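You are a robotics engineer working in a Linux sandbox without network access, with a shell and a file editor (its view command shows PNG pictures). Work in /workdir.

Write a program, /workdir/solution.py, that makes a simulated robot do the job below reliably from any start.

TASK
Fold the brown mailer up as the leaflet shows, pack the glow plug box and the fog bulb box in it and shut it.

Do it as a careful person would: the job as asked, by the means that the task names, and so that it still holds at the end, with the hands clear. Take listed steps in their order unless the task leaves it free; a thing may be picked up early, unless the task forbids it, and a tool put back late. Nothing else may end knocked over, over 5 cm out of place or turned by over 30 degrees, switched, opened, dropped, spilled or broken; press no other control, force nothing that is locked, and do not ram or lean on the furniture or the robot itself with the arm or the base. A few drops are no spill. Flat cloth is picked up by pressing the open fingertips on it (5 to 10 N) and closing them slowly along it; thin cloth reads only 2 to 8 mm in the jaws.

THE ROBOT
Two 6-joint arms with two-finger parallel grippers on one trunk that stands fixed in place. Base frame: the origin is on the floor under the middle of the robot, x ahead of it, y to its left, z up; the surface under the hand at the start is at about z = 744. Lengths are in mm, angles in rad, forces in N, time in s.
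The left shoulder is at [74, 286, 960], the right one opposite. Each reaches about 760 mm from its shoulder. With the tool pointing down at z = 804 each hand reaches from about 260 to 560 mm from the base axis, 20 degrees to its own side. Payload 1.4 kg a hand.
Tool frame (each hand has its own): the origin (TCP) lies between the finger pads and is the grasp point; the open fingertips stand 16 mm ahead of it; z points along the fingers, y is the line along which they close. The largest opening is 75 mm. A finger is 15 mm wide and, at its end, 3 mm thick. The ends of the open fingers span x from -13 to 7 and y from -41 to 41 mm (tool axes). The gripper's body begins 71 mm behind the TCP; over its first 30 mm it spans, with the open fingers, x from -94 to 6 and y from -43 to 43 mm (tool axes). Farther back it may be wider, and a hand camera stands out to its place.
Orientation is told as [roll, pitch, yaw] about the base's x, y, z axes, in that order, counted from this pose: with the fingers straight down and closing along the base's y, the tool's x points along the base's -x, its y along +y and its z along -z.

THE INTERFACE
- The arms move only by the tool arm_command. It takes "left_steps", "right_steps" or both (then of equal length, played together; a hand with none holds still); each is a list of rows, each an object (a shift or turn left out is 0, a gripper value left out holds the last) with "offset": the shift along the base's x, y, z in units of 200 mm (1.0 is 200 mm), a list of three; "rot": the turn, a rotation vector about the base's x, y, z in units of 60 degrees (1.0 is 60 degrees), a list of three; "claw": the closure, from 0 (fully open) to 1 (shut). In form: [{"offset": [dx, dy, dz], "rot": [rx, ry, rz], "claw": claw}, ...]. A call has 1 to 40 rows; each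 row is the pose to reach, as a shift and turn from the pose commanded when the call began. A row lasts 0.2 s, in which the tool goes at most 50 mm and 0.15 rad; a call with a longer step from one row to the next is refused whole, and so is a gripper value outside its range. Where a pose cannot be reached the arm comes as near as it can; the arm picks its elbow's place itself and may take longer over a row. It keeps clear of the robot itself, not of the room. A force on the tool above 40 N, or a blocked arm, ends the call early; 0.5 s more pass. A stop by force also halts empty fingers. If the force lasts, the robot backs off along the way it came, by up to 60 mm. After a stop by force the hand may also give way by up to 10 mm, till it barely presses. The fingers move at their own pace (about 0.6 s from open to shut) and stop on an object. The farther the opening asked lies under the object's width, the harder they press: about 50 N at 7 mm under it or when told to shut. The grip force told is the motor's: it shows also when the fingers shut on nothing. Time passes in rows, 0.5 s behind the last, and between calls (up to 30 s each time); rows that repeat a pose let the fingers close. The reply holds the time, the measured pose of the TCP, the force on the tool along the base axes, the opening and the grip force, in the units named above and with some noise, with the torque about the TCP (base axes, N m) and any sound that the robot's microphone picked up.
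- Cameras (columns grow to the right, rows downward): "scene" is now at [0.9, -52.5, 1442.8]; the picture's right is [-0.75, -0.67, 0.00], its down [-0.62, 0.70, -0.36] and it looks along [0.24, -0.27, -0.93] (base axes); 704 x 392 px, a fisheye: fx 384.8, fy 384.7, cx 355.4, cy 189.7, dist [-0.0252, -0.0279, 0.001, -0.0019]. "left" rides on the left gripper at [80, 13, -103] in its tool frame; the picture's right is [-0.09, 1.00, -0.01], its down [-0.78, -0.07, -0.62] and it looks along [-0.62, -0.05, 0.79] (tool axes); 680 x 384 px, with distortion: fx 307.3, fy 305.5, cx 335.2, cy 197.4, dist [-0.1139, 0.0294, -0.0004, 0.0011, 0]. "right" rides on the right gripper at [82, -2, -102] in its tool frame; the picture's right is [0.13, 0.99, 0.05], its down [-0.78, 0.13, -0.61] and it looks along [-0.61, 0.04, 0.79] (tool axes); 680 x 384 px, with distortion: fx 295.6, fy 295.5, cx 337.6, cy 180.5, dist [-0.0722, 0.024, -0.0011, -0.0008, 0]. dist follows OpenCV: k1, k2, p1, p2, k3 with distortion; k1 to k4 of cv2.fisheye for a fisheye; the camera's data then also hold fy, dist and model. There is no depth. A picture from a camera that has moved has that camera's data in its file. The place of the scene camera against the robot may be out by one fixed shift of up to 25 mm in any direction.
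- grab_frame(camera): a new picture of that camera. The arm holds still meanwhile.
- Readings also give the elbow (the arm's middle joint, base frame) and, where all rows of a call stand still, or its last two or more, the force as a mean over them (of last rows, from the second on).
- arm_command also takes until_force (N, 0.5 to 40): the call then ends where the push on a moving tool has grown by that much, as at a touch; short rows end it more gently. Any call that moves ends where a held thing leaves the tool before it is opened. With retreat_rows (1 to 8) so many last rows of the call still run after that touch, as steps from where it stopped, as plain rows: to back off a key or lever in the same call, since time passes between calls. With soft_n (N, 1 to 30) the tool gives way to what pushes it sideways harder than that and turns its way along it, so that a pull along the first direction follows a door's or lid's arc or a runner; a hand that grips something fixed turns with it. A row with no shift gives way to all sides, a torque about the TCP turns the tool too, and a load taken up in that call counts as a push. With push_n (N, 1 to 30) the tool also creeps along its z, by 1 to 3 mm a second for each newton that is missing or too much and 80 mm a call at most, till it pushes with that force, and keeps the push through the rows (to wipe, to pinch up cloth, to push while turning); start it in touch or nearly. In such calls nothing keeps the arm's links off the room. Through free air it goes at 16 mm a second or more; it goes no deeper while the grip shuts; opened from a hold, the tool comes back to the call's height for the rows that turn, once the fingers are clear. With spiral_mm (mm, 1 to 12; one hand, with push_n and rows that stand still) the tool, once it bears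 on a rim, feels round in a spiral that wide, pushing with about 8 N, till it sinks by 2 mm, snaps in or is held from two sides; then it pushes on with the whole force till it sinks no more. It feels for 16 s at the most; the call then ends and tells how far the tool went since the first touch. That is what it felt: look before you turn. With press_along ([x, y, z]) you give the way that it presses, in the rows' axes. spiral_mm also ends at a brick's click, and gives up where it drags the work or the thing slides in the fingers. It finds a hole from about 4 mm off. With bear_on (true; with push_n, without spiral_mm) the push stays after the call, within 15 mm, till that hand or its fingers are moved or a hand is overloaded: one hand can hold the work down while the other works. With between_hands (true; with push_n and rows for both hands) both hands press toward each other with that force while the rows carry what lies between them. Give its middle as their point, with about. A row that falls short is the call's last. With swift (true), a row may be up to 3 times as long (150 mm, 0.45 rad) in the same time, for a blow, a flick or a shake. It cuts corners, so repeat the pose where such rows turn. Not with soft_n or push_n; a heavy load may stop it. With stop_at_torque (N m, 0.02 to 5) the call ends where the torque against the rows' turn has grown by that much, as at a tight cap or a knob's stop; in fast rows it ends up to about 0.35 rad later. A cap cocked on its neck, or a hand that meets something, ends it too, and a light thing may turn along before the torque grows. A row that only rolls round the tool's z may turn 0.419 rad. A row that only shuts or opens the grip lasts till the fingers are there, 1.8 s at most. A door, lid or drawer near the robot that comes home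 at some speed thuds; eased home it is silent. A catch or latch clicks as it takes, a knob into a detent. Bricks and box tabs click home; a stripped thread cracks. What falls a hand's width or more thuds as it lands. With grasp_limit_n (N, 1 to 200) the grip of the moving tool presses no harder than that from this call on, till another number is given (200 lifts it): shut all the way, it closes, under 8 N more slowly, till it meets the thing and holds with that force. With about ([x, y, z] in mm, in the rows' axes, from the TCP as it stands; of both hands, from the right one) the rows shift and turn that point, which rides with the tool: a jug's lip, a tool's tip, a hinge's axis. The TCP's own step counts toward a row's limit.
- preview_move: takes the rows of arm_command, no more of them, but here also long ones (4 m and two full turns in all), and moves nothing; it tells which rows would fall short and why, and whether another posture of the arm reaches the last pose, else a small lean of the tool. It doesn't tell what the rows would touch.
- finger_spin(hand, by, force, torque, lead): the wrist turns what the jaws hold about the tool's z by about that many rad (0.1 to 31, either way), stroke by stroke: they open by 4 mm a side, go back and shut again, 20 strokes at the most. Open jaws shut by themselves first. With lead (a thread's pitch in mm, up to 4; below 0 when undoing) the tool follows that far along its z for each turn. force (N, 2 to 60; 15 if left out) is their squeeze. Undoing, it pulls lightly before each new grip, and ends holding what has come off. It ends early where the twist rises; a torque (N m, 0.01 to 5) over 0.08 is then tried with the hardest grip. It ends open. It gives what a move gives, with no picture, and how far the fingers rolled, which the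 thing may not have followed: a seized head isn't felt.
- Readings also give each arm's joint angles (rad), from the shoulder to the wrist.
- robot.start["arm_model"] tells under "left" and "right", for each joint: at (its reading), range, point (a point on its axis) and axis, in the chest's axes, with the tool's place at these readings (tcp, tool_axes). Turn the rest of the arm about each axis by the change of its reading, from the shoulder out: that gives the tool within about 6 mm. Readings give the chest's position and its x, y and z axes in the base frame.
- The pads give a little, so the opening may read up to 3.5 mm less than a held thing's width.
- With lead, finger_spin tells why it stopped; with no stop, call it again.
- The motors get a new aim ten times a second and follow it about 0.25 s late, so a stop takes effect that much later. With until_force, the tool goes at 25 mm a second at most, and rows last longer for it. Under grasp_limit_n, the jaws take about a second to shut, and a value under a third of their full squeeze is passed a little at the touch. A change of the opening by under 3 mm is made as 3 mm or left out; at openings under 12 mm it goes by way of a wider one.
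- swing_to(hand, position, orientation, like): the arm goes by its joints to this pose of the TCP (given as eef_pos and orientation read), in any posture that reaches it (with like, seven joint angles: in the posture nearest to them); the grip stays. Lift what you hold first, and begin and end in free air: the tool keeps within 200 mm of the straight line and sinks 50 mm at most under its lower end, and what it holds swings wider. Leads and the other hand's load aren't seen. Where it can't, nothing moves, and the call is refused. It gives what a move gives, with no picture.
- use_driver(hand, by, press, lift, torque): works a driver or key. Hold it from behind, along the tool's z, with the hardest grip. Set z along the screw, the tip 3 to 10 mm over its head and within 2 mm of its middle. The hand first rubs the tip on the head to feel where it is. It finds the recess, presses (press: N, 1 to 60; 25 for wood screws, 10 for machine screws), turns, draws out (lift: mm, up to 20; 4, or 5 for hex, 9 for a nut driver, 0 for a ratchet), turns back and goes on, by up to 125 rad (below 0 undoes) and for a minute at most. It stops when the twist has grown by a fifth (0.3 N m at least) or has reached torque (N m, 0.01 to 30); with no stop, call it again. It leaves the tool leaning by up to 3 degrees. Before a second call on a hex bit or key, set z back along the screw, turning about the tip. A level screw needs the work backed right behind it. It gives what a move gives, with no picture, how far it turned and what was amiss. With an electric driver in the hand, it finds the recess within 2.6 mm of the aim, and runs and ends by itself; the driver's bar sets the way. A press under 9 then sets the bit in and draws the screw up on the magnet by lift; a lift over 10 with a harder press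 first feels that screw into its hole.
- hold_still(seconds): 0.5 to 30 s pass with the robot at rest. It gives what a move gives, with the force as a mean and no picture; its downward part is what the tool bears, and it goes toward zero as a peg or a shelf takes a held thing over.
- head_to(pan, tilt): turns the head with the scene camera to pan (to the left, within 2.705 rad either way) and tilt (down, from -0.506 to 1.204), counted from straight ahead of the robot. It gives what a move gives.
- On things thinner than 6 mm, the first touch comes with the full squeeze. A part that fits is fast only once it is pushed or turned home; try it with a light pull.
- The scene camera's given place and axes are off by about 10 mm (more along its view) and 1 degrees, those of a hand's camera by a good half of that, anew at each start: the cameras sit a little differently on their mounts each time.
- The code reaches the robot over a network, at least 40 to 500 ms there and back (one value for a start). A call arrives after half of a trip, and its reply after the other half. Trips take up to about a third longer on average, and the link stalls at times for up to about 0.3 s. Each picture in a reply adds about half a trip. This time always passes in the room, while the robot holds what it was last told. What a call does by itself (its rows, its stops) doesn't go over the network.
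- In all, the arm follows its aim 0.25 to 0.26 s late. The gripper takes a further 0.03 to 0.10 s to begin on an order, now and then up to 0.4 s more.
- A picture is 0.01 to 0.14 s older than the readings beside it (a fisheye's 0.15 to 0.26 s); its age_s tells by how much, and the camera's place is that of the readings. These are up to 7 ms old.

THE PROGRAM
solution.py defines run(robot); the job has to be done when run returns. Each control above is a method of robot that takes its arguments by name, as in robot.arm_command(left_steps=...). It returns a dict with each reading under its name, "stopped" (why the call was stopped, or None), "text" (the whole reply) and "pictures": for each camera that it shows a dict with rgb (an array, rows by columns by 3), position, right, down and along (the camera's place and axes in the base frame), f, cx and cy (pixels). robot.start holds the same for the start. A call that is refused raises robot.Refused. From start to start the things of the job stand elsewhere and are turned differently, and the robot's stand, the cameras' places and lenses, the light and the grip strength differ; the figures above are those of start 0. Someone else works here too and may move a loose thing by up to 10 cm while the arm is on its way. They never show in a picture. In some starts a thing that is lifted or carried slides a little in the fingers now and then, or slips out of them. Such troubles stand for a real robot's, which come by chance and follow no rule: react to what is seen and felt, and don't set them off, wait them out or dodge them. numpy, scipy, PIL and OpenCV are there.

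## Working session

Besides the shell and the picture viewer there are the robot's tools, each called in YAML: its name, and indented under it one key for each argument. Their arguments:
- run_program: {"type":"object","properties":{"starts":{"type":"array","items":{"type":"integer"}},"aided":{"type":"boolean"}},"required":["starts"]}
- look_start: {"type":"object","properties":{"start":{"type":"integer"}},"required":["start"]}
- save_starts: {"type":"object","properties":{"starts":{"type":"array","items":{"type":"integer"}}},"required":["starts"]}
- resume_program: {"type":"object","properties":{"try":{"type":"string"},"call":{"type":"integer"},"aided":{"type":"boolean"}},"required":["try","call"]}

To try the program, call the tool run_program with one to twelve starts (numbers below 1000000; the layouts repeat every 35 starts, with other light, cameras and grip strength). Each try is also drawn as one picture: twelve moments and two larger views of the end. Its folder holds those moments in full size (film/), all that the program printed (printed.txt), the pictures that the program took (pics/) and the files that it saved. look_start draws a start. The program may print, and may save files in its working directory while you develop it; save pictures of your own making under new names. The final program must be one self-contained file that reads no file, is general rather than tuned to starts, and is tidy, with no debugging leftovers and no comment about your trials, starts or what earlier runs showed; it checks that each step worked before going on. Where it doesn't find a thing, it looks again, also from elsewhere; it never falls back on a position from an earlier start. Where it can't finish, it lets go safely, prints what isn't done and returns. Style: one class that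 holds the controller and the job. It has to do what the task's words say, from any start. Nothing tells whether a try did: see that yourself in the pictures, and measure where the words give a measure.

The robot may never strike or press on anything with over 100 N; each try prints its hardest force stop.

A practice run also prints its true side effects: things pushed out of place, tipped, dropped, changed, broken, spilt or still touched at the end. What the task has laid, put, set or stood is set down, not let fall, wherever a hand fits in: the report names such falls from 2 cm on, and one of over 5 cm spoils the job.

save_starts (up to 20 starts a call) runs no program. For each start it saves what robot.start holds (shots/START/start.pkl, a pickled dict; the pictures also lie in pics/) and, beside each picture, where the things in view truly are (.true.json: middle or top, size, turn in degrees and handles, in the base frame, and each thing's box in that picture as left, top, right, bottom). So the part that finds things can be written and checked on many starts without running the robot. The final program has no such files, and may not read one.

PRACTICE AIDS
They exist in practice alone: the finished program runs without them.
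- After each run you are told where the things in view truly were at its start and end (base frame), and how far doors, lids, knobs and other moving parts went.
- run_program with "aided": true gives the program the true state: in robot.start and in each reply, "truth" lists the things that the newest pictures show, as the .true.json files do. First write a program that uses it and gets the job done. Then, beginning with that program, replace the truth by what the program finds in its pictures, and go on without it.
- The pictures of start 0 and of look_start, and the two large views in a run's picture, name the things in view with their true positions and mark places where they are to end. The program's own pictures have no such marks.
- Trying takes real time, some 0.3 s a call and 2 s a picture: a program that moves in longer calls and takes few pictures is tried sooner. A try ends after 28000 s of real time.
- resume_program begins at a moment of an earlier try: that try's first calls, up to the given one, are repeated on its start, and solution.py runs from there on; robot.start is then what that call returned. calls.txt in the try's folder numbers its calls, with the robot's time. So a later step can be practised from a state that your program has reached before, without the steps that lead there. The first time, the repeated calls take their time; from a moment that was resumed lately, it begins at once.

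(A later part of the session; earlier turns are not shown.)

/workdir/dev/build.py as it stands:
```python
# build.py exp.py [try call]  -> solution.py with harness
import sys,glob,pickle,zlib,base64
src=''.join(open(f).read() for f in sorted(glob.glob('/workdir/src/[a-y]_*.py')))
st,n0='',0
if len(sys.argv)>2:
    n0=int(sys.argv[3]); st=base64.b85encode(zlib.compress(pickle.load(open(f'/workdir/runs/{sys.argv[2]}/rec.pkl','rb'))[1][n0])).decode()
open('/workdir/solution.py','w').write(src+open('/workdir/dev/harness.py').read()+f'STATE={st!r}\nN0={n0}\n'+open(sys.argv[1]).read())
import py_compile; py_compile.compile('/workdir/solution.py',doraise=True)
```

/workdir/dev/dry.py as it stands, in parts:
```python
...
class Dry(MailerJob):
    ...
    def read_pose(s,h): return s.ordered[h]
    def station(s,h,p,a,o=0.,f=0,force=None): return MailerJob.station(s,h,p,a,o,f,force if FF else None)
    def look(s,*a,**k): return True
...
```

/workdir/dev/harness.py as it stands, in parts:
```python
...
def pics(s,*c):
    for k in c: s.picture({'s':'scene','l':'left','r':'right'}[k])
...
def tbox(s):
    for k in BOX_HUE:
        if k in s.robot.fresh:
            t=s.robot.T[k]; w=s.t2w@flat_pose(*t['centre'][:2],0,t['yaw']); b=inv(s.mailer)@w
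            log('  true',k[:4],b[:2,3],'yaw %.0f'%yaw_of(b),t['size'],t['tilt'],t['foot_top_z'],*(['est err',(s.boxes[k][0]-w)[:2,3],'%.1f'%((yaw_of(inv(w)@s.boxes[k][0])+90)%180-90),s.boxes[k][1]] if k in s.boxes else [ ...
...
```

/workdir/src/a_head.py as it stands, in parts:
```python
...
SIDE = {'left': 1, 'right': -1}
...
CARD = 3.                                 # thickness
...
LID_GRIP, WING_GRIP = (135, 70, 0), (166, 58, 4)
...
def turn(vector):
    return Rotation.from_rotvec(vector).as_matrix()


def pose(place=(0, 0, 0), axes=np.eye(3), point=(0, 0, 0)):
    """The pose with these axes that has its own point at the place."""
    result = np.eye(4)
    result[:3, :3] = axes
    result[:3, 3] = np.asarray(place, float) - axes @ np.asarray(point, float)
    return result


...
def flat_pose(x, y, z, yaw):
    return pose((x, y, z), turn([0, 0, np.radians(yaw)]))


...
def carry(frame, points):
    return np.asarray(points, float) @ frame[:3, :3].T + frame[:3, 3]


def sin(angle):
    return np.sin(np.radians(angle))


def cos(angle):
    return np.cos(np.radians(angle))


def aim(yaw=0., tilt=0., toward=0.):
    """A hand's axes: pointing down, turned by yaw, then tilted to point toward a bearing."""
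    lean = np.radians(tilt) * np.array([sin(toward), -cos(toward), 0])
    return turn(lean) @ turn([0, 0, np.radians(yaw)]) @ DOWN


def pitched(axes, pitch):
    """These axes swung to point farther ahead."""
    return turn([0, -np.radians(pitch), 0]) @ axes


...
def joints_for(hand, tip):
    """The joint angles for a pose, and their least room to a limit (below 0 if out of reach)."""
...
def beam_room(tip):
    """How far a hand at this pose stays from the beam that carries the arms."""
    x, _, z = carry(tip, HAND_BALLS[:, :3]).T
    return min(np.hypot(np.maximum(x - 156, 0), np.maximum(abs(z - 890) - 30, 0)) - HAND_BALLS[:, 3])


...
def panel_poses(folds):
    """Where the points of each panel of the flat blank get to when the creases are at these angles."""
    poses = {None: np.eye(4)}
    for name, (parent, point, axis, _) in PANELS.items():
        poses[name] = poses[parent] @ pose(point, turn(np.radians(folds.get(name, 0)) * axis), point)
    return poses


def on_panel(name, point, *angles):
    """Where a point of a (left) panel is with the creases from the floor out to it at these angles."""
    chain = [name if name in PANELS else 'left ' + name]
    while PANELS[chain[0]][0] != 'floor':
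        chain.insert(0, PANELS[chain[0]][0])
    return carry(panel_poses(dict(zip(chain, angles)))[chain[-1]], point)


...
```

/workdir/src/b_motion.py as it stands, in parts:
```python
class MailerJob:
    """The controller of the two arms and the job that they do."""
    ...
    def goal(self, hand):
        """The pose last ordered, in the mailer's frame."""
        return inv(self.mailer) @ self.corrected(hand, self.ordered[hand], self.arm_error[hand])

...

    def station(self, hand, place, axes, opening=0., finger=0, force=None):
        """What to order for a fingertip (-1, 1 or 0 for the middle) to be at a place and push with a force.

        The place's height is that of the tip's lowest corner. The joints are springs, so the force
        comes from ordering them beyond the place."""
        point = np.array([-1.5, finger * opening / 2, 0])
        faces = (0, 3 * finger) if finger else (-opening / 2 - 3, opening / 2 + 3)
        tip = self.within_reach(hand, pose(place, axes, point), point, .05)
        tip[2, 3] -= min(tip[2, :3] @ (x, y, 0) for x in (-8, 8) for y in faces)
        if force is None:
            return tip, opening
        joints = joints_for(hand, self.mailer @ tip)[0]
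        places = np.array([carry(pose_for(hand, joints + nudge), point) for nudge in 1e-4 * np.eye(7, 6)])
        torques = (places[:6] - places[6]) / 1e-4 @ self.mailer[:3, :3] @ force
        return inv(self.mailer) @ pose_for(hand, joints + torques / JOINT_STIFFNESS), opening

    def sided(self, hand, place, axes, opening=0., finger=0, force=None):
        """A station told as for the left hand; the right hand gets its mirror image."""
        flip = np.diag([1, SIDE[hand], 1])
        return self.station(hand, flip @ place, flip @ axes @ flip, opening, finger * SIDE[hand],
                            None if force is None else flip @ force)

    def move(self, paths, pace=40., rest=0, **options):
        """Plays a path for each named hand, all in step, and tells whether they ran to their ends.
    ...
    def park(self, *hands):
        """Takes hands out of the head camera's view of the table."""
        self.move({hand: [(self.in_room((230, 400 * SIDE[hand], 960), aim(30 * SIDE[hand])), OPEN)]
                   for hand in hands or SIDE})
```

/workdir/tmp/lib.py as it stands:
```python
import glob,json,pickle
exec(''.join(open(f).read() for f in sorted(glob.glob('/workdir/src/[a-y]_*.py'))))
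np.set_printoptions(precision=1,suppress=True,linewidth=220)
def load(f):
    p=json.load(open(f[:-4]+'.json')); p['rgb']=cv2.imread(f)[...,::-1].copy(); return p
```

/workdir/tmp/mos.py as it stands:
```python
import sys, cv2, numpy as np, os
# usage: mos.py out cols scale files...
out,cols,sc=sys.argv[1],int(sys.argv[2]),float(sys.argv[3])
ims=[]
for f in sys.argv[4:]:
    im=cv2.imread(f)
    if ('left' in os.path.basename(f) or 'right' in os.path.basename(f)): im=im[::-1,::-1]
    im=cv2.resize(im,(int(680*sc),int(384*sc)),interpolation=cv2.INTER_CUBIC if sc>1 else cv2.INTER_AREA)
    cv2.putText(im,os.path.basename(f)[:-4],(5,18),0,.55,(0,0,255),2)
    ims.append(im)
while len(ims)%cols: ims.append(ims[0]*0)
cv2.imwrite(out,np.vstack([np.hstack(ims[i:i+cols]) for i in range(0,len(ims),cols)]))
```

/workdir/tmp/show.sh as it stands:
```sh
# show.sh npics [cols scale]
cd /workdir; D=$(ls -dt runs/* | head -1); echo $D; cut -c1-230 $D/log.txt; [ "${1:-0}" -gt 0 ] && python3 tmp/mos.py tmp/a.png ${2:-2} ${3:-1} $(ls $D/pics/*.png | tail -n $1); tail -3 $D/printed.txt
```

```bash
cd /workdir && sh tmp/show.sh 6 3 .7
```

```text
runs/067_start10
279 r(57 -70 79) e(-0.9 -1.9 -2.6) F(-2 0 1) w51 M(-8 -3 2|1/0) B=89 F=89 L=-10
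280 r(56 -70 79) e(-0.8 -0.8 -2.2) F(2 -0 0) w3 M(-8 -3 2|-0/0) B=90 F=89
281 r(41 -94 35) e(8.1 20.4 35.3) F(1 1 13) w3 M(-8 -3 2|-0/0) B=91 F=89 L=9
282 l(48 1 199) e(-0.6 3.0 0.9) F(-2 1 -0) w0 M(-8 -3 2|-0/0) B=91 F=89 L=9
283 l(34 12 141) e(-4.5 -6.8 4.8) F(1 -2 5) w45 M(-13 -5 2|3/0) B=91 F=89 L=11 rlw=2 T=126
284 l(40 1 134) e(-2.0 3.4 0.1) F(-1 2 1) w8 M(-9 -3 2|1/0) B=91 F=89 L=10 T=171
285 l(34 1 211) e(0.3 1.8 0.7) F(0 0 0) w17 M(-8 -2 2|-0/0) B=91 F=89 L=9 T=88
286 l(32 166 207) e(-1.0 2.9 -2.2) F(1 0 0) w0 M(-8 -2 2|-0/0) B=91 F=89 L=9 T=88
287 r(48 -95 35) e(4.7 20.3 33.9) F(-2 -1 14) w3 M(-8 -2 2|-0/0) B=91 F=89 L=2 T=88
288 l(74 121 111) e(-1.6 1.7 -3.5) F(3 1 -1) w0 M(-8 -2 2|-0/0) B=91 L=2 T=88
289 l(45 73 115) e(7.0 12.0 -9.8) F(4 10 -1) w45 M(-21 -12 2|8/0) B=91 llw=17 L=2 rlw=8 T=88
290 l(52 58 110) e(8.0 5.7 0.6) F(-1 3 -0) w0 M(-12 -5 3|3/0) B=91 llw=15 L=2 T=88
291 l(43 82 67) e(12.0 -1.1 9.8) F(4 1 4) w0 M(-13 -6 2|3/0) B=91 llw=30 L=3 T=88
292 r(53 -165 115) e(-1.3 -2.2 -2.6) F(-4 2 0) w40 M(-17 -7 2|5/0) B=91 llw=16 L=5 T=88
293 r(74 -121 111) e(-1.6 0.2 -3.3) F(4 -1 -0) w0 M(-17 -8 2|5/0) B=91 llw=16 L=4 T=88
294 r(45 -73 115) e(-1.0 -2.0 -4.4) F(5 -0 0) w46 M(-40 -3 2|-5/0) B=91 llw=15 L=3 rlw=3 T=88
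295 r(52 -58 110) e(-1.9 -0.6 -0.4) F(1 -1 -0) w0 M(-41 -3 2|-5/0) B=91 llw=16 L=3 T=88
296 l(28 69 83) e(2.5 1.1 -0.2) F(0 0 0) w0 r(28 -69 83) e(1.2 -0.8 -0.8) F(-0 -1 1) w0 M(-82 -9 2|-6/0) B=91 llw=15 L=15 T=88
297 l(45 137 110) e(0.4 2.0 -0.1) F(-2 -1 1) w15 r(45 -137 110) e(-0.3 -0.8 -2.3) F(-1 -0 1) w15 M(-82 -9 2|-6/0) B=91 llw=15 L=15 T=88
298 l(37 166 122) e(-1.6 -0.7 -1.0) F(2 -0 -1) w0 r(37 -166 122) e(-3.4 0.9 -3.4) F(3 -1 0) w0 M(-82 -9 2|-6/0) B=91 llw=15 L=15 T=88
  true fog  [ 0.3 46.2] yaw 180 [72.0, 37.0, 27.0] 0 [751.0, 777.0] est err [ 37.8 338.3] 66.0 [70.8 35.9 26.4]
  true glow [ -2.5 -23.1] yaw -89 [99.0, 45.0, 24.0] 0 [751.0, 775.0] est err [ -19.5 -313.8] 27.4 [96.3 43.3 25. ]
300 l(-85 5 65) e(0.8 1.0 0.7) F(-1 1 1) w0 r(71 -6 121) e(-4.2 -1.1 -0.2) F(-3 -1 -1) w0 M(-8 -4 2|-0/0) B=91 F=89 llw=15 L=15 T=88
301 l(-62 5 43) e(-2.0 0.6 -0.2) F(0 0 2) w0 M(-8 -4 2|-0/0) B=91 F=89 llw=15 L=15 T=88
302 l(-58 5 45) e(-4.8 1.5 -1.9) F(-1 1 1) w0 r(2 -12 90) e(12.2 6.2 3.0) F(5 -0 3) w0 M(-10 -4 2|1/0) B=92 F=90 L=50 rlw=-5 T=88
303 l(-62 5 97) e(-1.5 -0.2 0.7) F(-0 0 2) w0 M(-48 -3 2|-6/0) B=91 F=90 llw=10 L=24 T=88
304 l(-32 6 91) e(-4.6 3.8 -4.1) F(-2 1 1) w0 r(-6 -13 90) e(7.6 0.7 -1.6) F(3 -1 1) w0 M(-55 0 2|-11/0) B=91 F=90 llw=10 L=16 T=113
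306 l(-42 6 74) e(-0.3 1.7 -0.8) F(-1 -1 -0) w0 r(-13 -15 70) e(7.6 1.8 0.5) F(2 -1 1) w0 M(-67 2 2|-12/0) B=91 F=90 llw=10 L=14 T=121
308 l(-85 5 90) e(0.9 1.5 -0.7) F(0 -0 -1) w0 r(-6 -15 61) e(0.9 -0.3 -0.0) F(2 -1 1) w0 M(-70 2 2|-12/0) B=91 F=90 L=18 T=88
309 r(-4 -28 35) e(0.6 1.1 0.8) F(-0 0 1) w0 M(-70 2 2|-12/0) B=91 F=90 L=18 T=88
312 r(-4 -6 118) e(0.6 -1.4 -5.0) F(0 -0 -1) w0 M(-73 5 2|-11/0) B=91 F=90 llw=10 L=18 T=88
314 l(-166 383 215) e(1.1 0.4 -0.4) F(-1 -0 -1) w75 r(-116 -415 215) e(-0.6 -0.3 -2.4) F(-0 -0 0) w75 M(-73 5 2|-11/0) llw=10
t= 729.2
```

View /workdir/tmp/a.png

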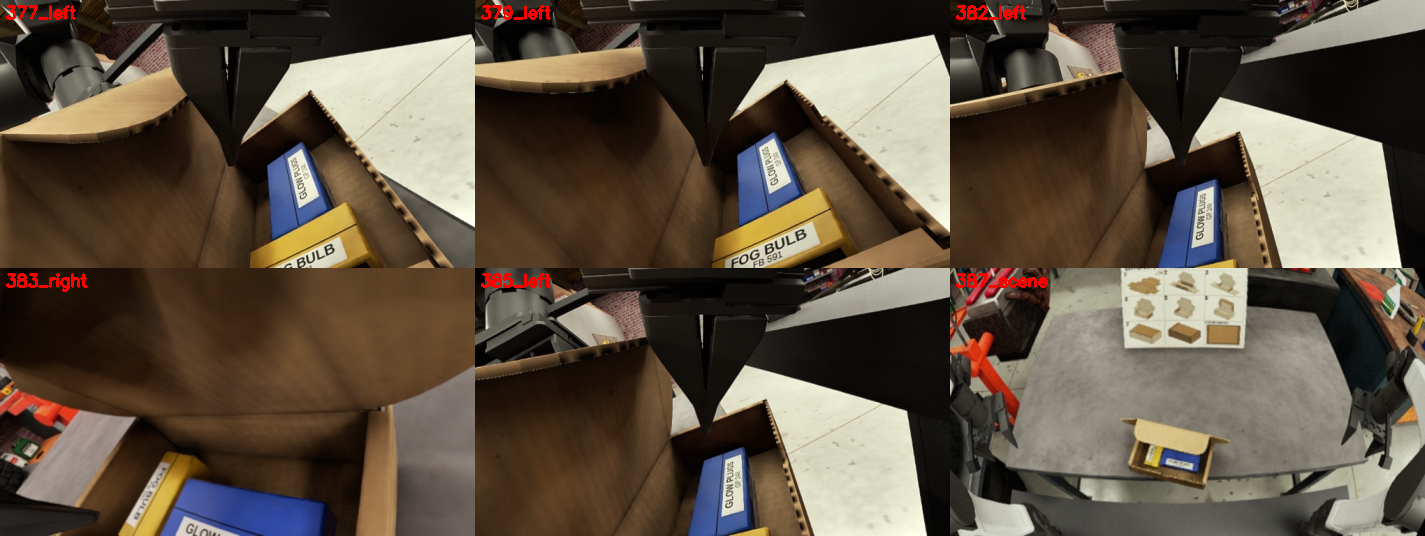

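```bash
cd /workdir; cat > src/g_lid.py <<'E'
    # ---------------------------------------------------------------------------------------- lid
    def by_lid(self, hand, point, tilt, opening=0., finger=0, force=(0, 0, 0), swing=(0, 0, 0), panel='lid'):
        """A hand's station astride the plane of the lid or of a part of it, with point and force as on the flat blank."""
        card = panel_poses({**self.folds, 'left wing': self.folds.get(hand + ' wing', 0)})[panel.replace('right', 'left')]
        place = carry(card, np.add(point, (0, 0, CARD / 2)))
        axes = card[:3, :3] @ turn(np.radians(swing)) @ pitched(aim(-90, tilt, -90), -90)
        return self.sided(hand, place, axes, opening, finger, card[:3, :3] @ force, lowest=False)

    def grip_lid(self, hand):
        self.move({hand: [self.by_lid(hand, (190, 165, 0), 52, 50), self.by_lid(hand, LID_GRIP, 72, 50)]})
        self.move({hand: [self.by_lid(hand, LID_GRIP, 72, opening) for opening in (50, 35, 20, 0, 0)]})

    def turn_lid(self, hands, spot, *angles):
        """Takes the lid through angles with the hands that hold it, and bears the mailer down on the table."""
        ways, press = {hand: [] for hand in hands}, 15 / len(hands)
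        for angle in angles:
            self.folds['lid'] = angle
            for hand in hands:
                ways[hand].append(self.by_lid(hand, spot, 70, force=(-press * cos(angle), 0, press * sin(angle))))
        self.move(ways, pace=12, grasp_limit_n=200)

    def twist(self, hand, panel):
        """Starts the crease of a wing or the flap by turning it in the jaws, which doesn't push the mailer about."""
        spot, end = ((245, 62, 0), 95) if panel == 'flap' else ((168, 108, 0), 65)

        def at(angle, opening=0., out=0.):
            self.folds[panel] = angle
            return self.by_lid(hand, np.add(spot, (out / 3, out, 0)), 66, opening, panel=panel)

        start = self.folds.get(panel, 0)
        self.move({hand: [at(start, 44, out) for out in (60, 0)]})
        self.move({hand: [at(start, opening) for opening in (44, 20, 0, 0)]})
        self.move({hand: [at(angle) for angle in np.linspace(start, end, 8)]}, pace=20)
        self.move({hand: [at(angle) for angle in np.linspace(end, .45 * end, 5)]}, pace=10)
        self.move({hand: [at(.45 * end, 30, out) for out in (0, 0, 50)]}, pace=25)

    def over_crease(self, hand, panel, angle, radius, push=0., gap=0.):
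        """A hand's station with its near finger on a wing or the flap, and its far finger behind the lid."""
        off = gap + np.interp(angle, (0, 90, 180), (5, 4, 1.5))
        out, inward = radius * cos(angle) + off * sin(angle), radius * sin(angle) - off * cos(angle)
        opening = max(0, inward + np.interp(angle, (110, 150, 180), (16, 6, -2)))
        along, across = -push * sin(angle) * (angle < 150), push * max(cos(angle - 10), 0)
        if panel == 'flap':
            return self.by_lid(hand, (220 + out, 0, inward), 38, opening, -1, (along, 0, across))
        return self.by_lid(hand, (WING_GRIP[0], 86.7 + out, inward), 68, opening, -1, (0, along, across))

    def crease(self, hand, panel):
        """Folds a wing or the flap flat onto the lid, and tells whether both are in the jaws."""
        push, start = 4 if panel == 'flap' else 2.5, self.folds[panel]
        self.move({hand: [self.over_crease(hand, panel, start, radius, gap=20) for radius in (65, 32)]})
        self.move({hand: [self.over_crease(hand, panel, angle, 31, push) for angle in np.linspace(start, 110, 8)]}, pace=8)
        self.move({hand: [self.over_crease(hand, panel, angle, 29, push) for angle in range(120, 181, 10)]},
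                  pace=10, rest=3, grasp_limit_n=15)
        self.folds[panel] = 172
        return self.reading[hand + '_gripper_width'] > 4.5

    def ease(self, panels):
        """Lets wings or the flap spring back slowly, and leaves."""
        self.move({hand: [self.over_crease(hand, panel, angle, 25) for angle in range(160, 59, -10)]
                   + [self.over_crease(hand, panel, 60, 25, gap=40)] for hand, panel in panels.items()}, pace=10, grasp_limit_n=200)
        self.folds.update({panel: 88 for panel in panels.values()})
        self.move({hand: [self.by_lid(hand, (265 if panel == 'flap' else 180, 165, -5), 48) for _ in range(1)]
                   for hand, panel in panels.items()})

    def on_lid(self, rise, push=0., off=0., pull=0.):
        """The right hand's station with shut fingers on the outside of the lid, which rises at an angle from the level."""
        place = on_panel('lid', (172, -8, -off - 6 * sin(rise)), 90, 90 - rise)
        return self.station('right', place, aim(0, 36, 90), force=(-push * sin(rise) - pull, 0, -push * cos(rise)))

    def on_flap(self, rise, angle, push=0., off=0.):
        """The left hand's station with shut fingers on the outside of the flap, above the front wall."""
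        x, _, z = on_panel('flap', (253, 0, -3 - off), 90, 90 - rise, angle)
        ahead = sin(angle - rise), 0, -cos(angle - rise)
        return self.station('left', (x, 6, max(z - 3, 62)), pitched(aim(-90, 34, -90), 38), force=push * np.array(ahead))

    def shut_lid(self):
        """One hand bends the flap in while the other presses the lid down, so the mailer is caught between them."""
        start, flap = 90 - self.folds['lid'], self.folds['flap']
        self.move({'left': [pose((0, y, 0)) @ self.on_flap(start, flap, off=22)[0] for y in (150, 0)],
                   'right': [pose((0, y, 0)) @ self.on_lid(start, off=22)[0] for y in (-150, 0)]})
        for steps in (((start, flap, 0, 0), (start, 110, 1, 2), (start - 10, 120, 3, 3), (66, 120, 4, 3)),
                      ((56, 120, 4, 3), (46, 120, 4, 3), (36, 120, 4, 3)), ((28, 118, 4, 3), (22, 116, 4, 3), (17, 110, 4, 3))):
            self.move({'left': [self.on_flap(rise, angle, push) for rise, angle, _, push in steps],
                       'right': [self.on_lid(rise + 2, press) for rise, _, press, _ in steps]}, pace=7)
            self.folds.update(lid=90 - steps[-1][0], flap=steps[-1][1])
            self.pics('l')
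        self.move({'left': [pose(by) @ self.goal('left') for by in ((-30, 0, 6), (-50, 0, 25))],
                   'right': [self.on_lid(rise, 5) for rise in (15, 12)]}, pace=10)
        self.move({'right': [self.on_lid(rise, push) for rise, push in ((6, 5), (0, 5), (0, 12))]}, pace=6)

E
python3 - <<'E'
s=open('/workdir/src/b_motion.py').read()
s=s.replace("def station(self, hand, place, axes, opening=0., finger=0, force=None):","def station(self, hand, place, axes, opening=0., finger=0, force=None, lowest=True):")
s=s.replace("tip[2, 3] -= min(","tip[2, 3] -= lowest * min(")
s=s.replace("The place's height is that of the tip's lowest corner. The joints are springs, so the force\n        comes from ordering them beyond the place.","With lowest, the place's height is that of the tip's lowest corner. The joints are springs,\n        so the force comes from ordering them beyond the place.")
s=s.replace("def sided(self, hand, place, axes, opening=0., finger=0, force=None):","def sided(self, hand, place, axes, opening=0., finger=0, force=None, lowest=True):").replace("None if force is None else flip @ force)","None if force is None else flip @ force, lowest)")
open('/workdir/src/b_motion.py','w').write(s)
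s=open('/workdir/dev/dry.py').read()
s=s.replace("force=None): return MailerJob.station(s,h,p,a,o,f,force if FF else None)","force=None,lowest=True): return MailerJob.station(s,h,p,a,o,f,force if FF else None,lowest)")
open('/workdir/dev/dry.py','w').write(s)
E
cat > tmp/e.py <<'E'
SHOW=['flap','lid','back wall']
class Dev(MailerJob):
    def main(s):
        s.folds.update(lid=0,back=90)
        s.grip_lid('right'); s.turn_lid(['right'],LID_GRIP,5)
        s.twist('left','flap'); s.crease('left','flap'); s.ease({'left':'flap'})
        s.twist('left','left wing')
        if not s.crease('left','left wing'): return
        s.turn_lid(['left'],WING_GRIP,5)
        s.move({'right':[s.by_lid('right',p,72,40) for p in (LID_GRIP,LID_GRIP,(170,165,0))]},pace=25)
        s.twist('right','right wing'); s.crease('right','right wing')
        s.turn_lid(SIDE,WING_GRIP,5); s.ease({h:h+' wing' for h in SIDE}); s.look(); s.tbox()
        s.shut_lid(); s.pics('l')
        s.move({'right':[s.on_lid(0,off=o) for o in (0,20,60)]},pace=8); s.pics('l'); s.park(); s.look()
E
python3 dev/dry.py 410,437 0 "dict(front=90,back=90,lid=5)" "s.grip_lid('right'); s.twist('left','flap'); s.crease('left','flap'); s.ease({'left':'flap'}); s.twist('left','left wing'); s.crease('left','left wing'); s.ease({h:h+' wing' for h in SIDE}); s.shut_lid()" | grep -v 'outer\|inner\|ear'; python3 dev/build.py tmp/e.py 065_start10 278
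```

```text
X 410.0
 0 grip_lid r.body~right wing 9@22/23
 1 grip_lid r.body~right wing 9@2/6; r.finger~right wing 0@4/6
 2 twist r.finger~right wing 0@0/22; r.body~right wing 9@0/22
 3 twist r.finger~right wing 0@0/5; r.body~right wing 9@0/5
 4 twist r.finger~right wing 0@0/23; r.body~right wing 9@0/23; l room -45@22/23
 5 twist l room -42@0/18; r.finger~right wing 0@0/18; r.body~right wing 9@0/18
 6 twist r.finger~right wing 0@0/6; r.body~right wing 9@0/6
 7 crease r.finger~right wing 0@0/10; r.body~right wing 9@0/10
 8 crease r.finger~right wing 0@0/10; r.body~right wing 9@0/10; l.finger~flap 1@9/10
 9 crease l.finger~flap 1@0/11; r.finger~right wing 0@0/11; r.body~right wing 9@0/11
 10 ease l.finger~lid 7@0/16; r.finger~right wing 0@0/16; r.body~right wing 9@0/16
 11 ease r.finger~right wing 0@0/6; r.body~right wing 9@0/6
 12 twist r.finger~right wing 0@0/6; r.body~right wing 9@0/6
 13 twist r.finger~right wing 0@0/5; r.body~right wing 9@0/5
 14 twist r.finger~right wing 0@0/23; r.body~right wing 9@0/23
 15 twist r.finger~right wing 0@0/14; r.body~right wing 9@0/14
 16 twist r.finger~right wing 0@0/6; r.body~right wing 9@0/6
 17 crease r.finger~right wing 0@0/7; r.body~right wing 9@0/7
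 18 crease r.finger~right wing 0@0/10; r.body~right wing 9@0/10; l.finger~left wing 4@6/10
 19 crease l.finger~left wing 2@0/11; r.finger~right wing 0@0/11; r.body~right wing 9@0/11; l.finger~lid 2@8/11
 20 ease l.finger~lid 3@0/19; r.finger~right wing 0@4/19; r.body~right wing 10@0/19
 26 shut_lid l.body~beam 28@6/8; l.j5~beam 29@6/8
 27 shut_lid l.body~beam 29@0/6; l.j5~beam 30@0/6; r.finger~lid 6@4/6
FF 4 twist l room -45@22/23
FF 5 twist l room -42@0/18
X 437.0
 0 grip_lid r.body~right wing 9@22/23
 1 grip_lid r.body~right wing 9@0/6; r.finger~right wing 0@4/6
 2 twist r.finger~right wing 0@0/22; r.body~right wing 9@0/22
 3 twist r.finger~right wing 0@0/5; r.body~right wing 9@0/5
 4 twist r.finger~right wing 0@0/23; r.body~right wing 9@0/23; l room -35@22/23
 5 twist l room -32@0/18; r.finger~right wing 0@0/18; r.body~right wing 9@0/18
 6 twist r.finger~right wing 0@0/6; r.body~right wing 9@0/6
 7 crease r.finger~right wing 0@0/10; r.body~right wing 9@0/10
 8 crease r.finger~right wing 0@0/10; r.body~right wing 9@0/10; l.finger~flap 1@9/10
 9 crease l.finger~flap 1@0/11; r.finger~right wing 0@0/11; r.body~right wing 9@0/11
 10 ease l.finger~flap 8@0/16; r.finger~right wing 0@0/16; r.body~right wing 9@0/16
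 11 ease r.finger~right wing 0@0/6; r.body~right wing 9@0/6
 12 twist r.finger~right wing 0@0/6; r.body~right wing 9@0/6
 13 twist r.finger~right wing 0@0/5; r.body~right wing 9@0/5
 14 twist r.finger~right wing 0@0/23; r.body~right wing 9@0/23
 15 twist r.finger~right wing 0@0/14; r.body~right wing 9@0/14
 16 twist r.finger~right wing 0@0/6; r.body~right wing 9@0/6
 17 crease r.finger~right wing 0@0/7; r.body~right wing 9@0/7
 18 crease r.finger~right wing 0@0/10; r.body~right wing 9@0/10; l.finger~left wing 4@6/10
 19 crease l.finger~left wing 2@0/11; r.finger~right wing 0@0/11; r.body~right wing 9@0/11; l.finger~lid 2@8/11
 20 ease l.finger~lid 3@0/19; r.finger~right wing 0@4/19; r.body~right wing 10@0/19
 27 shut_lid r.finger~lid 6@4/6
FF 4 twist l room -35@22/23
FF 5 twist l room -32@0/18
```

```bash
cd /workdir && cat > tmp/t3.py <<'E'
exec(open('/workdir/tmp/lib.py').read())
for X in (400,440):
 for tilt in (45,55,66):
  o=[]
  for a in (0,50,80,95):
    card=panel_poses(dict(back=90,lid=5,flap=a))['flap']
    T=flat_pose(X,0,748,0)@pose(carry(card,(245,62,1.5)),card[:3,:3]@pitched(aim(-90,tilt,-90),-90))
    j,r=joints_for('left',T); o.append('%s b%.0f'%(np.degrees(j[3:]).round(),beam_room(T)))
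  print(X,tilt,*o)
E
python3 tmp/t3.py
```

```text
400 45 [ 43. -40. -63.] b240 [-32. -18. -72.] b121 [-97. -10. -87.] b57 [-124.  -11.  -96.] b59
400 55 [ 35. -50. -63.] b238 [-38. -34. -73.] b128 [-97. -28. -87.] b76 [-122.  -28.  -95.] b78
400 66 [ 23. -62. -61.] b234 [-45. -50. -74.] b141 [-96. -46. -88.] b102 [-116.  -46.  -95.] b104
440 45 [ 49. -40. -65.] b277 [-30. -22. -74.] b155 [-90. -15. -87.] b97 [-116.  -16.  -95.] b99
440 55 [ 41. -51. -65.] b275 [-36. -36. -75.] b164 [-90. -32. -88.] b116 [-113.  -32.  -95.] b118
440 66 [ 30. -62. -63.] b272 [-41. -52. -75.] b179 [-88. -49. -88.] b142 [-108.  -49.  -94.] b144
```

```bash
cd /workdir && python3 - <<'E'
s=open('/workdir/src/g_lid.py').read()
s=s.replace("spot, end = ((245, 62, 0), 95) if panel == 'flap' else ((168, 108, 0), 65)","spot, end = (245, 62, 0) if panel == 'flap' else (168, 108, 0), 70")
s=s.replace(" 48) for _ in range(1)]"," 48)]")
open('/workdir/src/g_lid.py','w').write(s)
E
sed -i 's/GRIP,5)/GRIP,4)/g' tmp/e.py; python3 dev/build.py tmp/e.py 065_start10 278
```

```text
(no output)
```

resume_program:
  try: "065_start10"
  call: 278
  aided: true

```text
start 10: the program ran to its end; ended at 765 s after 49 calls; force stops 0; side effects: none; picture: runs/068_start10/film.png
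truly, at the start (base frame, mm): brown mailer middle [429.0, -73.0, 749.0], turned -90.0 degrees; glow plug box middle [341.0, -331.0, 760.0], turned 115.0 degrees; brown mailer inside top [433.0, -73.0, 751.0], turned -90.0 degrees; fog bulb box middle [407.0, 386.0, 761.0], turned -118.0 degrees; brown mailer right front ear middle [348.0, -193.0, 749.0], turned to -0.0 degrees (shut 90.0, open 0.0); brown mailer left front ear middle [347.0, 46.0, 749.0], turned to -0.0 degrees (shut 90.0, open 0.0); brown mailer right outer wall middle [430.0, -198.0, 749.0], turned to -0.0 degrees (shut 90.0, open 0.0); brown mailer right wall top middle [430.0, -228.0, 749.0], turned to 0.0 degrees (shut 90.0, open 0.0); brown mailer right inner wall middle [430.0, -258.0, 749.0], turned to 0.0 degrees (shut 90.0, open 0.0); brown mailer left inner wall middle [429.0, 111.0, 749.0], turned to 0.0 degrees (shut 90.0, open 0.0); brown mailer left wall top middle [429.0, 81.0, 749.0], turned to 0.0 degrees (shut 90.0, open 0.0); brown mailer left outer wall middle [429.0, 52.0, 749.0], turned to -0.0 degrees (shut 90.0, open 0.0); brown mailer front wall middle [347.0, -74.0, 749.0], turned to 0.0 degrees (shut 90.0, open 0.0); brown mailer right back ear middle [511.0, -193.0, 749.0], turned to 0.0 degrees (shut 90.0, open 0.0); brown mailer left back ear middle [511.0, 46.0, 749.0], turned to 0.0 degrees (shut 90.0, open 0.0); brown mailer back wall middle [512.0, -73.0, 749.0], turned to -0.0 degrees (shut 90.0, open 0.0)
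truly, at the end (base frame, mm): brown mailer middle [438.0, 7.0, 749.0], turned -89.0 degrees; brown mailer left wall top middle [437.0, 103.0, 802.0], turned to 90.1 degrees (shut 90.0, open 0.0); brown mailer right wall top middle [439.0, -88.0, 803.0], turned to 82.0 degrees (shut 90.0, open 0.0); brown mailer right outer wall middle [439.0, -91.0, 776.0], turned to 89.5 degrees (shut 90.0, open 0.0); brown mailer right inner wall middle [439.0, -84.0, 777.0], turned to 97.1 degrees (shut 90.0, open 0.0); brown mailer right lid wing middle [438.0, -78.0, 781.0], turned to 94.8 degrees (shut 90.0, open 0.0)
truly, parts that move: brown mailer right front ear turns from 90 (shut) to 0 (open) degrees: -0 at the start, -0 to 89.5 on the way, 89.5 at the end; brown mailer left front ear turns from 90 (shut) to 0 (open) degrees: -0 at the start, -0 to -0 on the way, -0 at the end; brown mailer right outer wall turns from 90 (shut) to 0 (open) degrees: -0 at the start, -0 to 89.5 on the way, 89.5 at the end; brown mailer right wall top turns from 90 (shut) to 0 (open) degrees: 0 at the start, 0 to 82 on the way, 82 at the end; brown mailer right inner wall turns from 90 (shut) to 0 (open) degrees: 0 at the start, 0 to 98.2 on the way, 97.1 at the end; brown mailer left inner wall turns from 90 (shut) to 0 (open) degrees: 0 at the start, 0 to 89.2 on the way, 89.2 at the end; brown mailer left wall top turns from 90 (shut) to 0 (open) degrees: 0 at the start, 0 to 90.1 on the way, 90.1 at the end; brown mailer left outer wall turns from 90 (shut) to 0 (open) degrees: -0 at the start, -0 to 89.5 on the way, 89.5 at the end
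```

```bash
cd /workdir && sh tmp/show.sh 6 3 .7
```

```text
runs/068_start10
279 r(57 -70 79) e(-0.9 -1.9 -2.6) F(-2 0 1) w51 M(-8 -3 2|1/0) B=89 L=-10
280 r(56 -70 79) e(-0.8 -0.8 -2.2) F(2 -0 0) w3 M(-8 -3 2|-0/0) B=90
281 r(47 -94 35) e(4.4 21.7 36.1) F(2 1 14) w3 M(-8 -3 2|-0/0) B=91 L=2
282 l(47 63 188) e(-3.0 -0.4 1.4) F(-1 -0 1) w43 M(-8 -3 2|-0/0) B=91 L=2
283 l(47 63 188) e(-0.1 -0.7 1.7) F(-2 -1 -1) w2 M(-8 -3 2|-0/0) B=91 L=2
284 l(26 63 171) e(-2.1 -0.7 3.0) F(-1 2 2) w3 M(-7 -3 2|-0/0) B=91 L=3 T=69
285 l(35 63 184) e(0.6 0.8 1.8) F(-1 -1 0) w2 M(-7 -3 2|-0/0) B=91 L=2 T=33
286 l(25 113 198) e(0.8 2.8 -2.6) F(1 -0 -0) w30 M(-7 -3 2|-0/0) B=91 L=2 T=33
287 l(56 1 205) e(0.4 -0.9 2.8) F(-2 1 -1) w12 M(-7 -3 2|-0/0) B=91 L=2 T=33
288 l(42 7 149) e(1.1 -5.1 8.5) F(-0 2 5) w45 M(-7 -3 2|-0/0) B=91 L=3 T=112
289 l(49 1 135) e(-0.2 -1.1 3.5) F(1 0 5) w11 M(-7 -3 2|-0/0) B=91 L=3 T=166
290 l(54 1 215) e(0.2 -0.1 2.2) F(-4 1 -1) w16 M(-7 -3 2|-0/0) B=91 L=3 T=86
291 l(51 166 209) e(1.2 2.7 -0.0) F(-3 -1 -0) w0 M(-7 -3 2|-0/0) B=91 L=3 T=86
292 l(53 109 112) e(-1.9 3.4 -2.9) F(2 0 -1) w44 M(-7 -3 2|-0/0) B=91 L=3 T=86
293 l(53 109 112) e(-0.0 2.7 -2.2) F(3 1 -0) w2 M(-7 -3 2|-0/0) B=91 L=3 T=86
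294 l(32 94 110) e(-1.2 1.6 -1.0) F(-2 2 2) w2 M(-7 -3 2|-0/0) B=91 llw=70 L=3 T=86
295 l(41 105 111) e(-0.9 2.6 -1.5) F(-2 1 1) w2 M(-8 -3 2|-0/0) B=91 llw=33 L=2 rlw=2 T=86
296 l(14 148 125) e(1.7 1.6 0.0) F(2 -1 -1) w30 M(-8 -3 2|-0/0) B=91 llw=33 L=2 rlw=2 T=86
297 l(63 127 110) e(-0.1 2.5 -0.6) F(1 1 0) w12 M(-8 -3 2|-0/0) B=91 llw=33 L=2 rlw=2 T=86
298 l(44 76 112) e(-2.3 2.4 -2.9) F(-2 2 -2) w47 M(-8 -3 2|-0/0) B=91 llw=110 L=2 rlw=2 T=86
299 l(51 58 109) e(-1.3 2.3 0.4) F(-2 0 0) w10 M(-7 -3 2|-0/0) B=91 llw=167 L=2 rlw=2 T=85
300 l(42 82 67) e(7.3 -18.9 36.4) F(-0 1 18) w6 M(-8 -4 2|1/0) B=91 llw=172 L=3 rlw=2 T=85
301 r(52 -165 113) e(-1.0 -1.9 -1.8) F(-2 2 1) w40 M(-9 -3 2|-0/0) B=91 llw=172 L=3 T=85
302 r(53 -109 111) e(-1.2 0.3 -2.4) F(2 1 -1) w44 M(-9 -3 2|-0/0) B=91 llw=172 L=3 T=85
303 r(53 -109 111) e(-0.8 0.5 -2.6) F(-1 2 1) w2 M(-9 -3 2|-0/0) B=91 llw=172 L=3 T=85
304 r(32 -94 110) e(-1.8 -0.5 -1.9) F(-1 -1 -0) w2 M(-10 -3 2|-1/0) B=91 llw=172 L=2 rlw=68 T=85
305 r(41 -105 111) e(-1.5 -0.5 -1.9) F(0 0 -1) w2 M(-10 -3 3|-1/0) B=91 llw=172 L=2 rlw=30 T=85
306 r(14 -148 125) e(0.9 -1.3 -2.3) F(1 1 -2) w30 M(-10 -3 2|-0/0) B=91 llw=172 L=2 rlw=30 T=85
307 r(63 -127 110) e(-0.8 -2.9 -2.1) F(0 0 1) w12 M(-10 -3 2|-0/0) B=91 llw=172 L=2 rlw=30 T=85
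308 r(44 -76 112) e(-3.7 -2.5 -5.4) F(1 -3 -1) w47 M(-10 -3 2|-0/0) B=91 llw=172 L=2 rlw=111 T=85
309 r(51 -58 109) e(-0.6 -2.3 -2.6) F(2 -3 3) w6 M(-7 -4 2|1/0) B=91 llw=172 L=3 rlw=172 T=85
310 l(46 69 88) e(2.9 -6.4 13.8) F(1 1 6) w6 r(46 -69 87) e(4.0 8.2 17.2) F(-1 -1 7) w6 M(-7 -4 2|1/0) B=91 llw=172 L=3 rlw=172 T=85
311 l(61 138 110) e(0.8 2.7 -0.5) F(-3 -1 1) w16 r(61 -138 110) e(-0.3 -1.6 -2.5) F(-3 0 1) w16 M(-7 -3 2|-0/0) B=91 llw=104 L=-3 rlw=95 T=85
312 l(57 166 124) e(1.5 -0.3 -1.5) F(-1 0 -1) w0 r(57 -166 124) e(-0.5 0.2 -3.7) F(-0 -0 -2) w0 M(-7 -3 2|-0/0) B=91 llw=104 L=-3 rlw=95 T=85
  true fog  [-0.3 46.4] yaw 180 [72.0, 37.0, 27.0] 0 [751.0, 777.0] est err [-31.2 329.4] 60.0 [70.8 35.9 26.4]
  true glow [ -3.1 -22.6] yaw -90 [99.0, 45.0, 24.0] 0 [751.0, 775.0] est err [ -95.5 -322.7] 22.4 [96.3 43.3 25. ]
314 l(34 7 197) e(-0.8 1.5 -0.3) F(-3 2 0) w0 r(88 -8 118) e(-0.9 1.2 0.3) F(0 -0 0) w0 M(-8 -3 2|-0/0) B=91 llw=104 L=-3 rlw=95 T=85
315 l(-8 12 133) e(6.9 -2.7 11.4) F(-7 2 10) w0 r(23 -10 115) e(18.0 2.1 -2.7) F(9 2 1) w0 M(-8 -4 2|-0/0) B=91 llw=104 L=18 rlw=95 T=117
317 l(-32 9 95) e(-6.2 -0.3 -4.3) F(-4 2 -1) w0 r(-1 -13 92) e(9.9 4.5 1.8) F(6 2 4) w0 M(-3 -6 2|-1/0) B=92 llw=104 L=56 rlw=95 T=117
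319 l(-42 8 75) e(-5.4 1.5 -5.3) F(-2 -1 0) w0 r(-8 -14 72) e(8.3 5.8 4.0) F(4 0 3) w0 M(-3 -6 2|-1/0) B=92 llw=103 L=73 rlw=95 T=113
321 l(-92 8 100) e(-0.2 -0.5 0.4) F(0 0 -2) w0 r(-10 -16 62) e(3.5 5.4 5.4) F(2 1 3) w0 M(-8 -9 2|-1/0) B=92 llw=103 L=81 rlw=95 T=98
322 r(-8 -29 33) e(0.8 17.0 19.7) F(-2 -1 13) w0 M(-8 -9 2|-1/0) B=91 llw=103 L=91 rlw=95 T=89
324 r(-8 -8 118) e(-0.4 -0.2 -4.1) F(1 -0 -2) w0 M(-8 -9 2|-1/0) B=91 llw=103 L=91 rlw=95 T=89
326 l(-201 392 215) e(-0.0 1.9 -0.2) F(-1 -2 -0) w75 r(-232 -407 215) e(0.1 -0.1 -3.0) F(-0 0 -1) w75 M(-8 -9 2|-1/0) llw=103 rlw=95
t= 765.1
```

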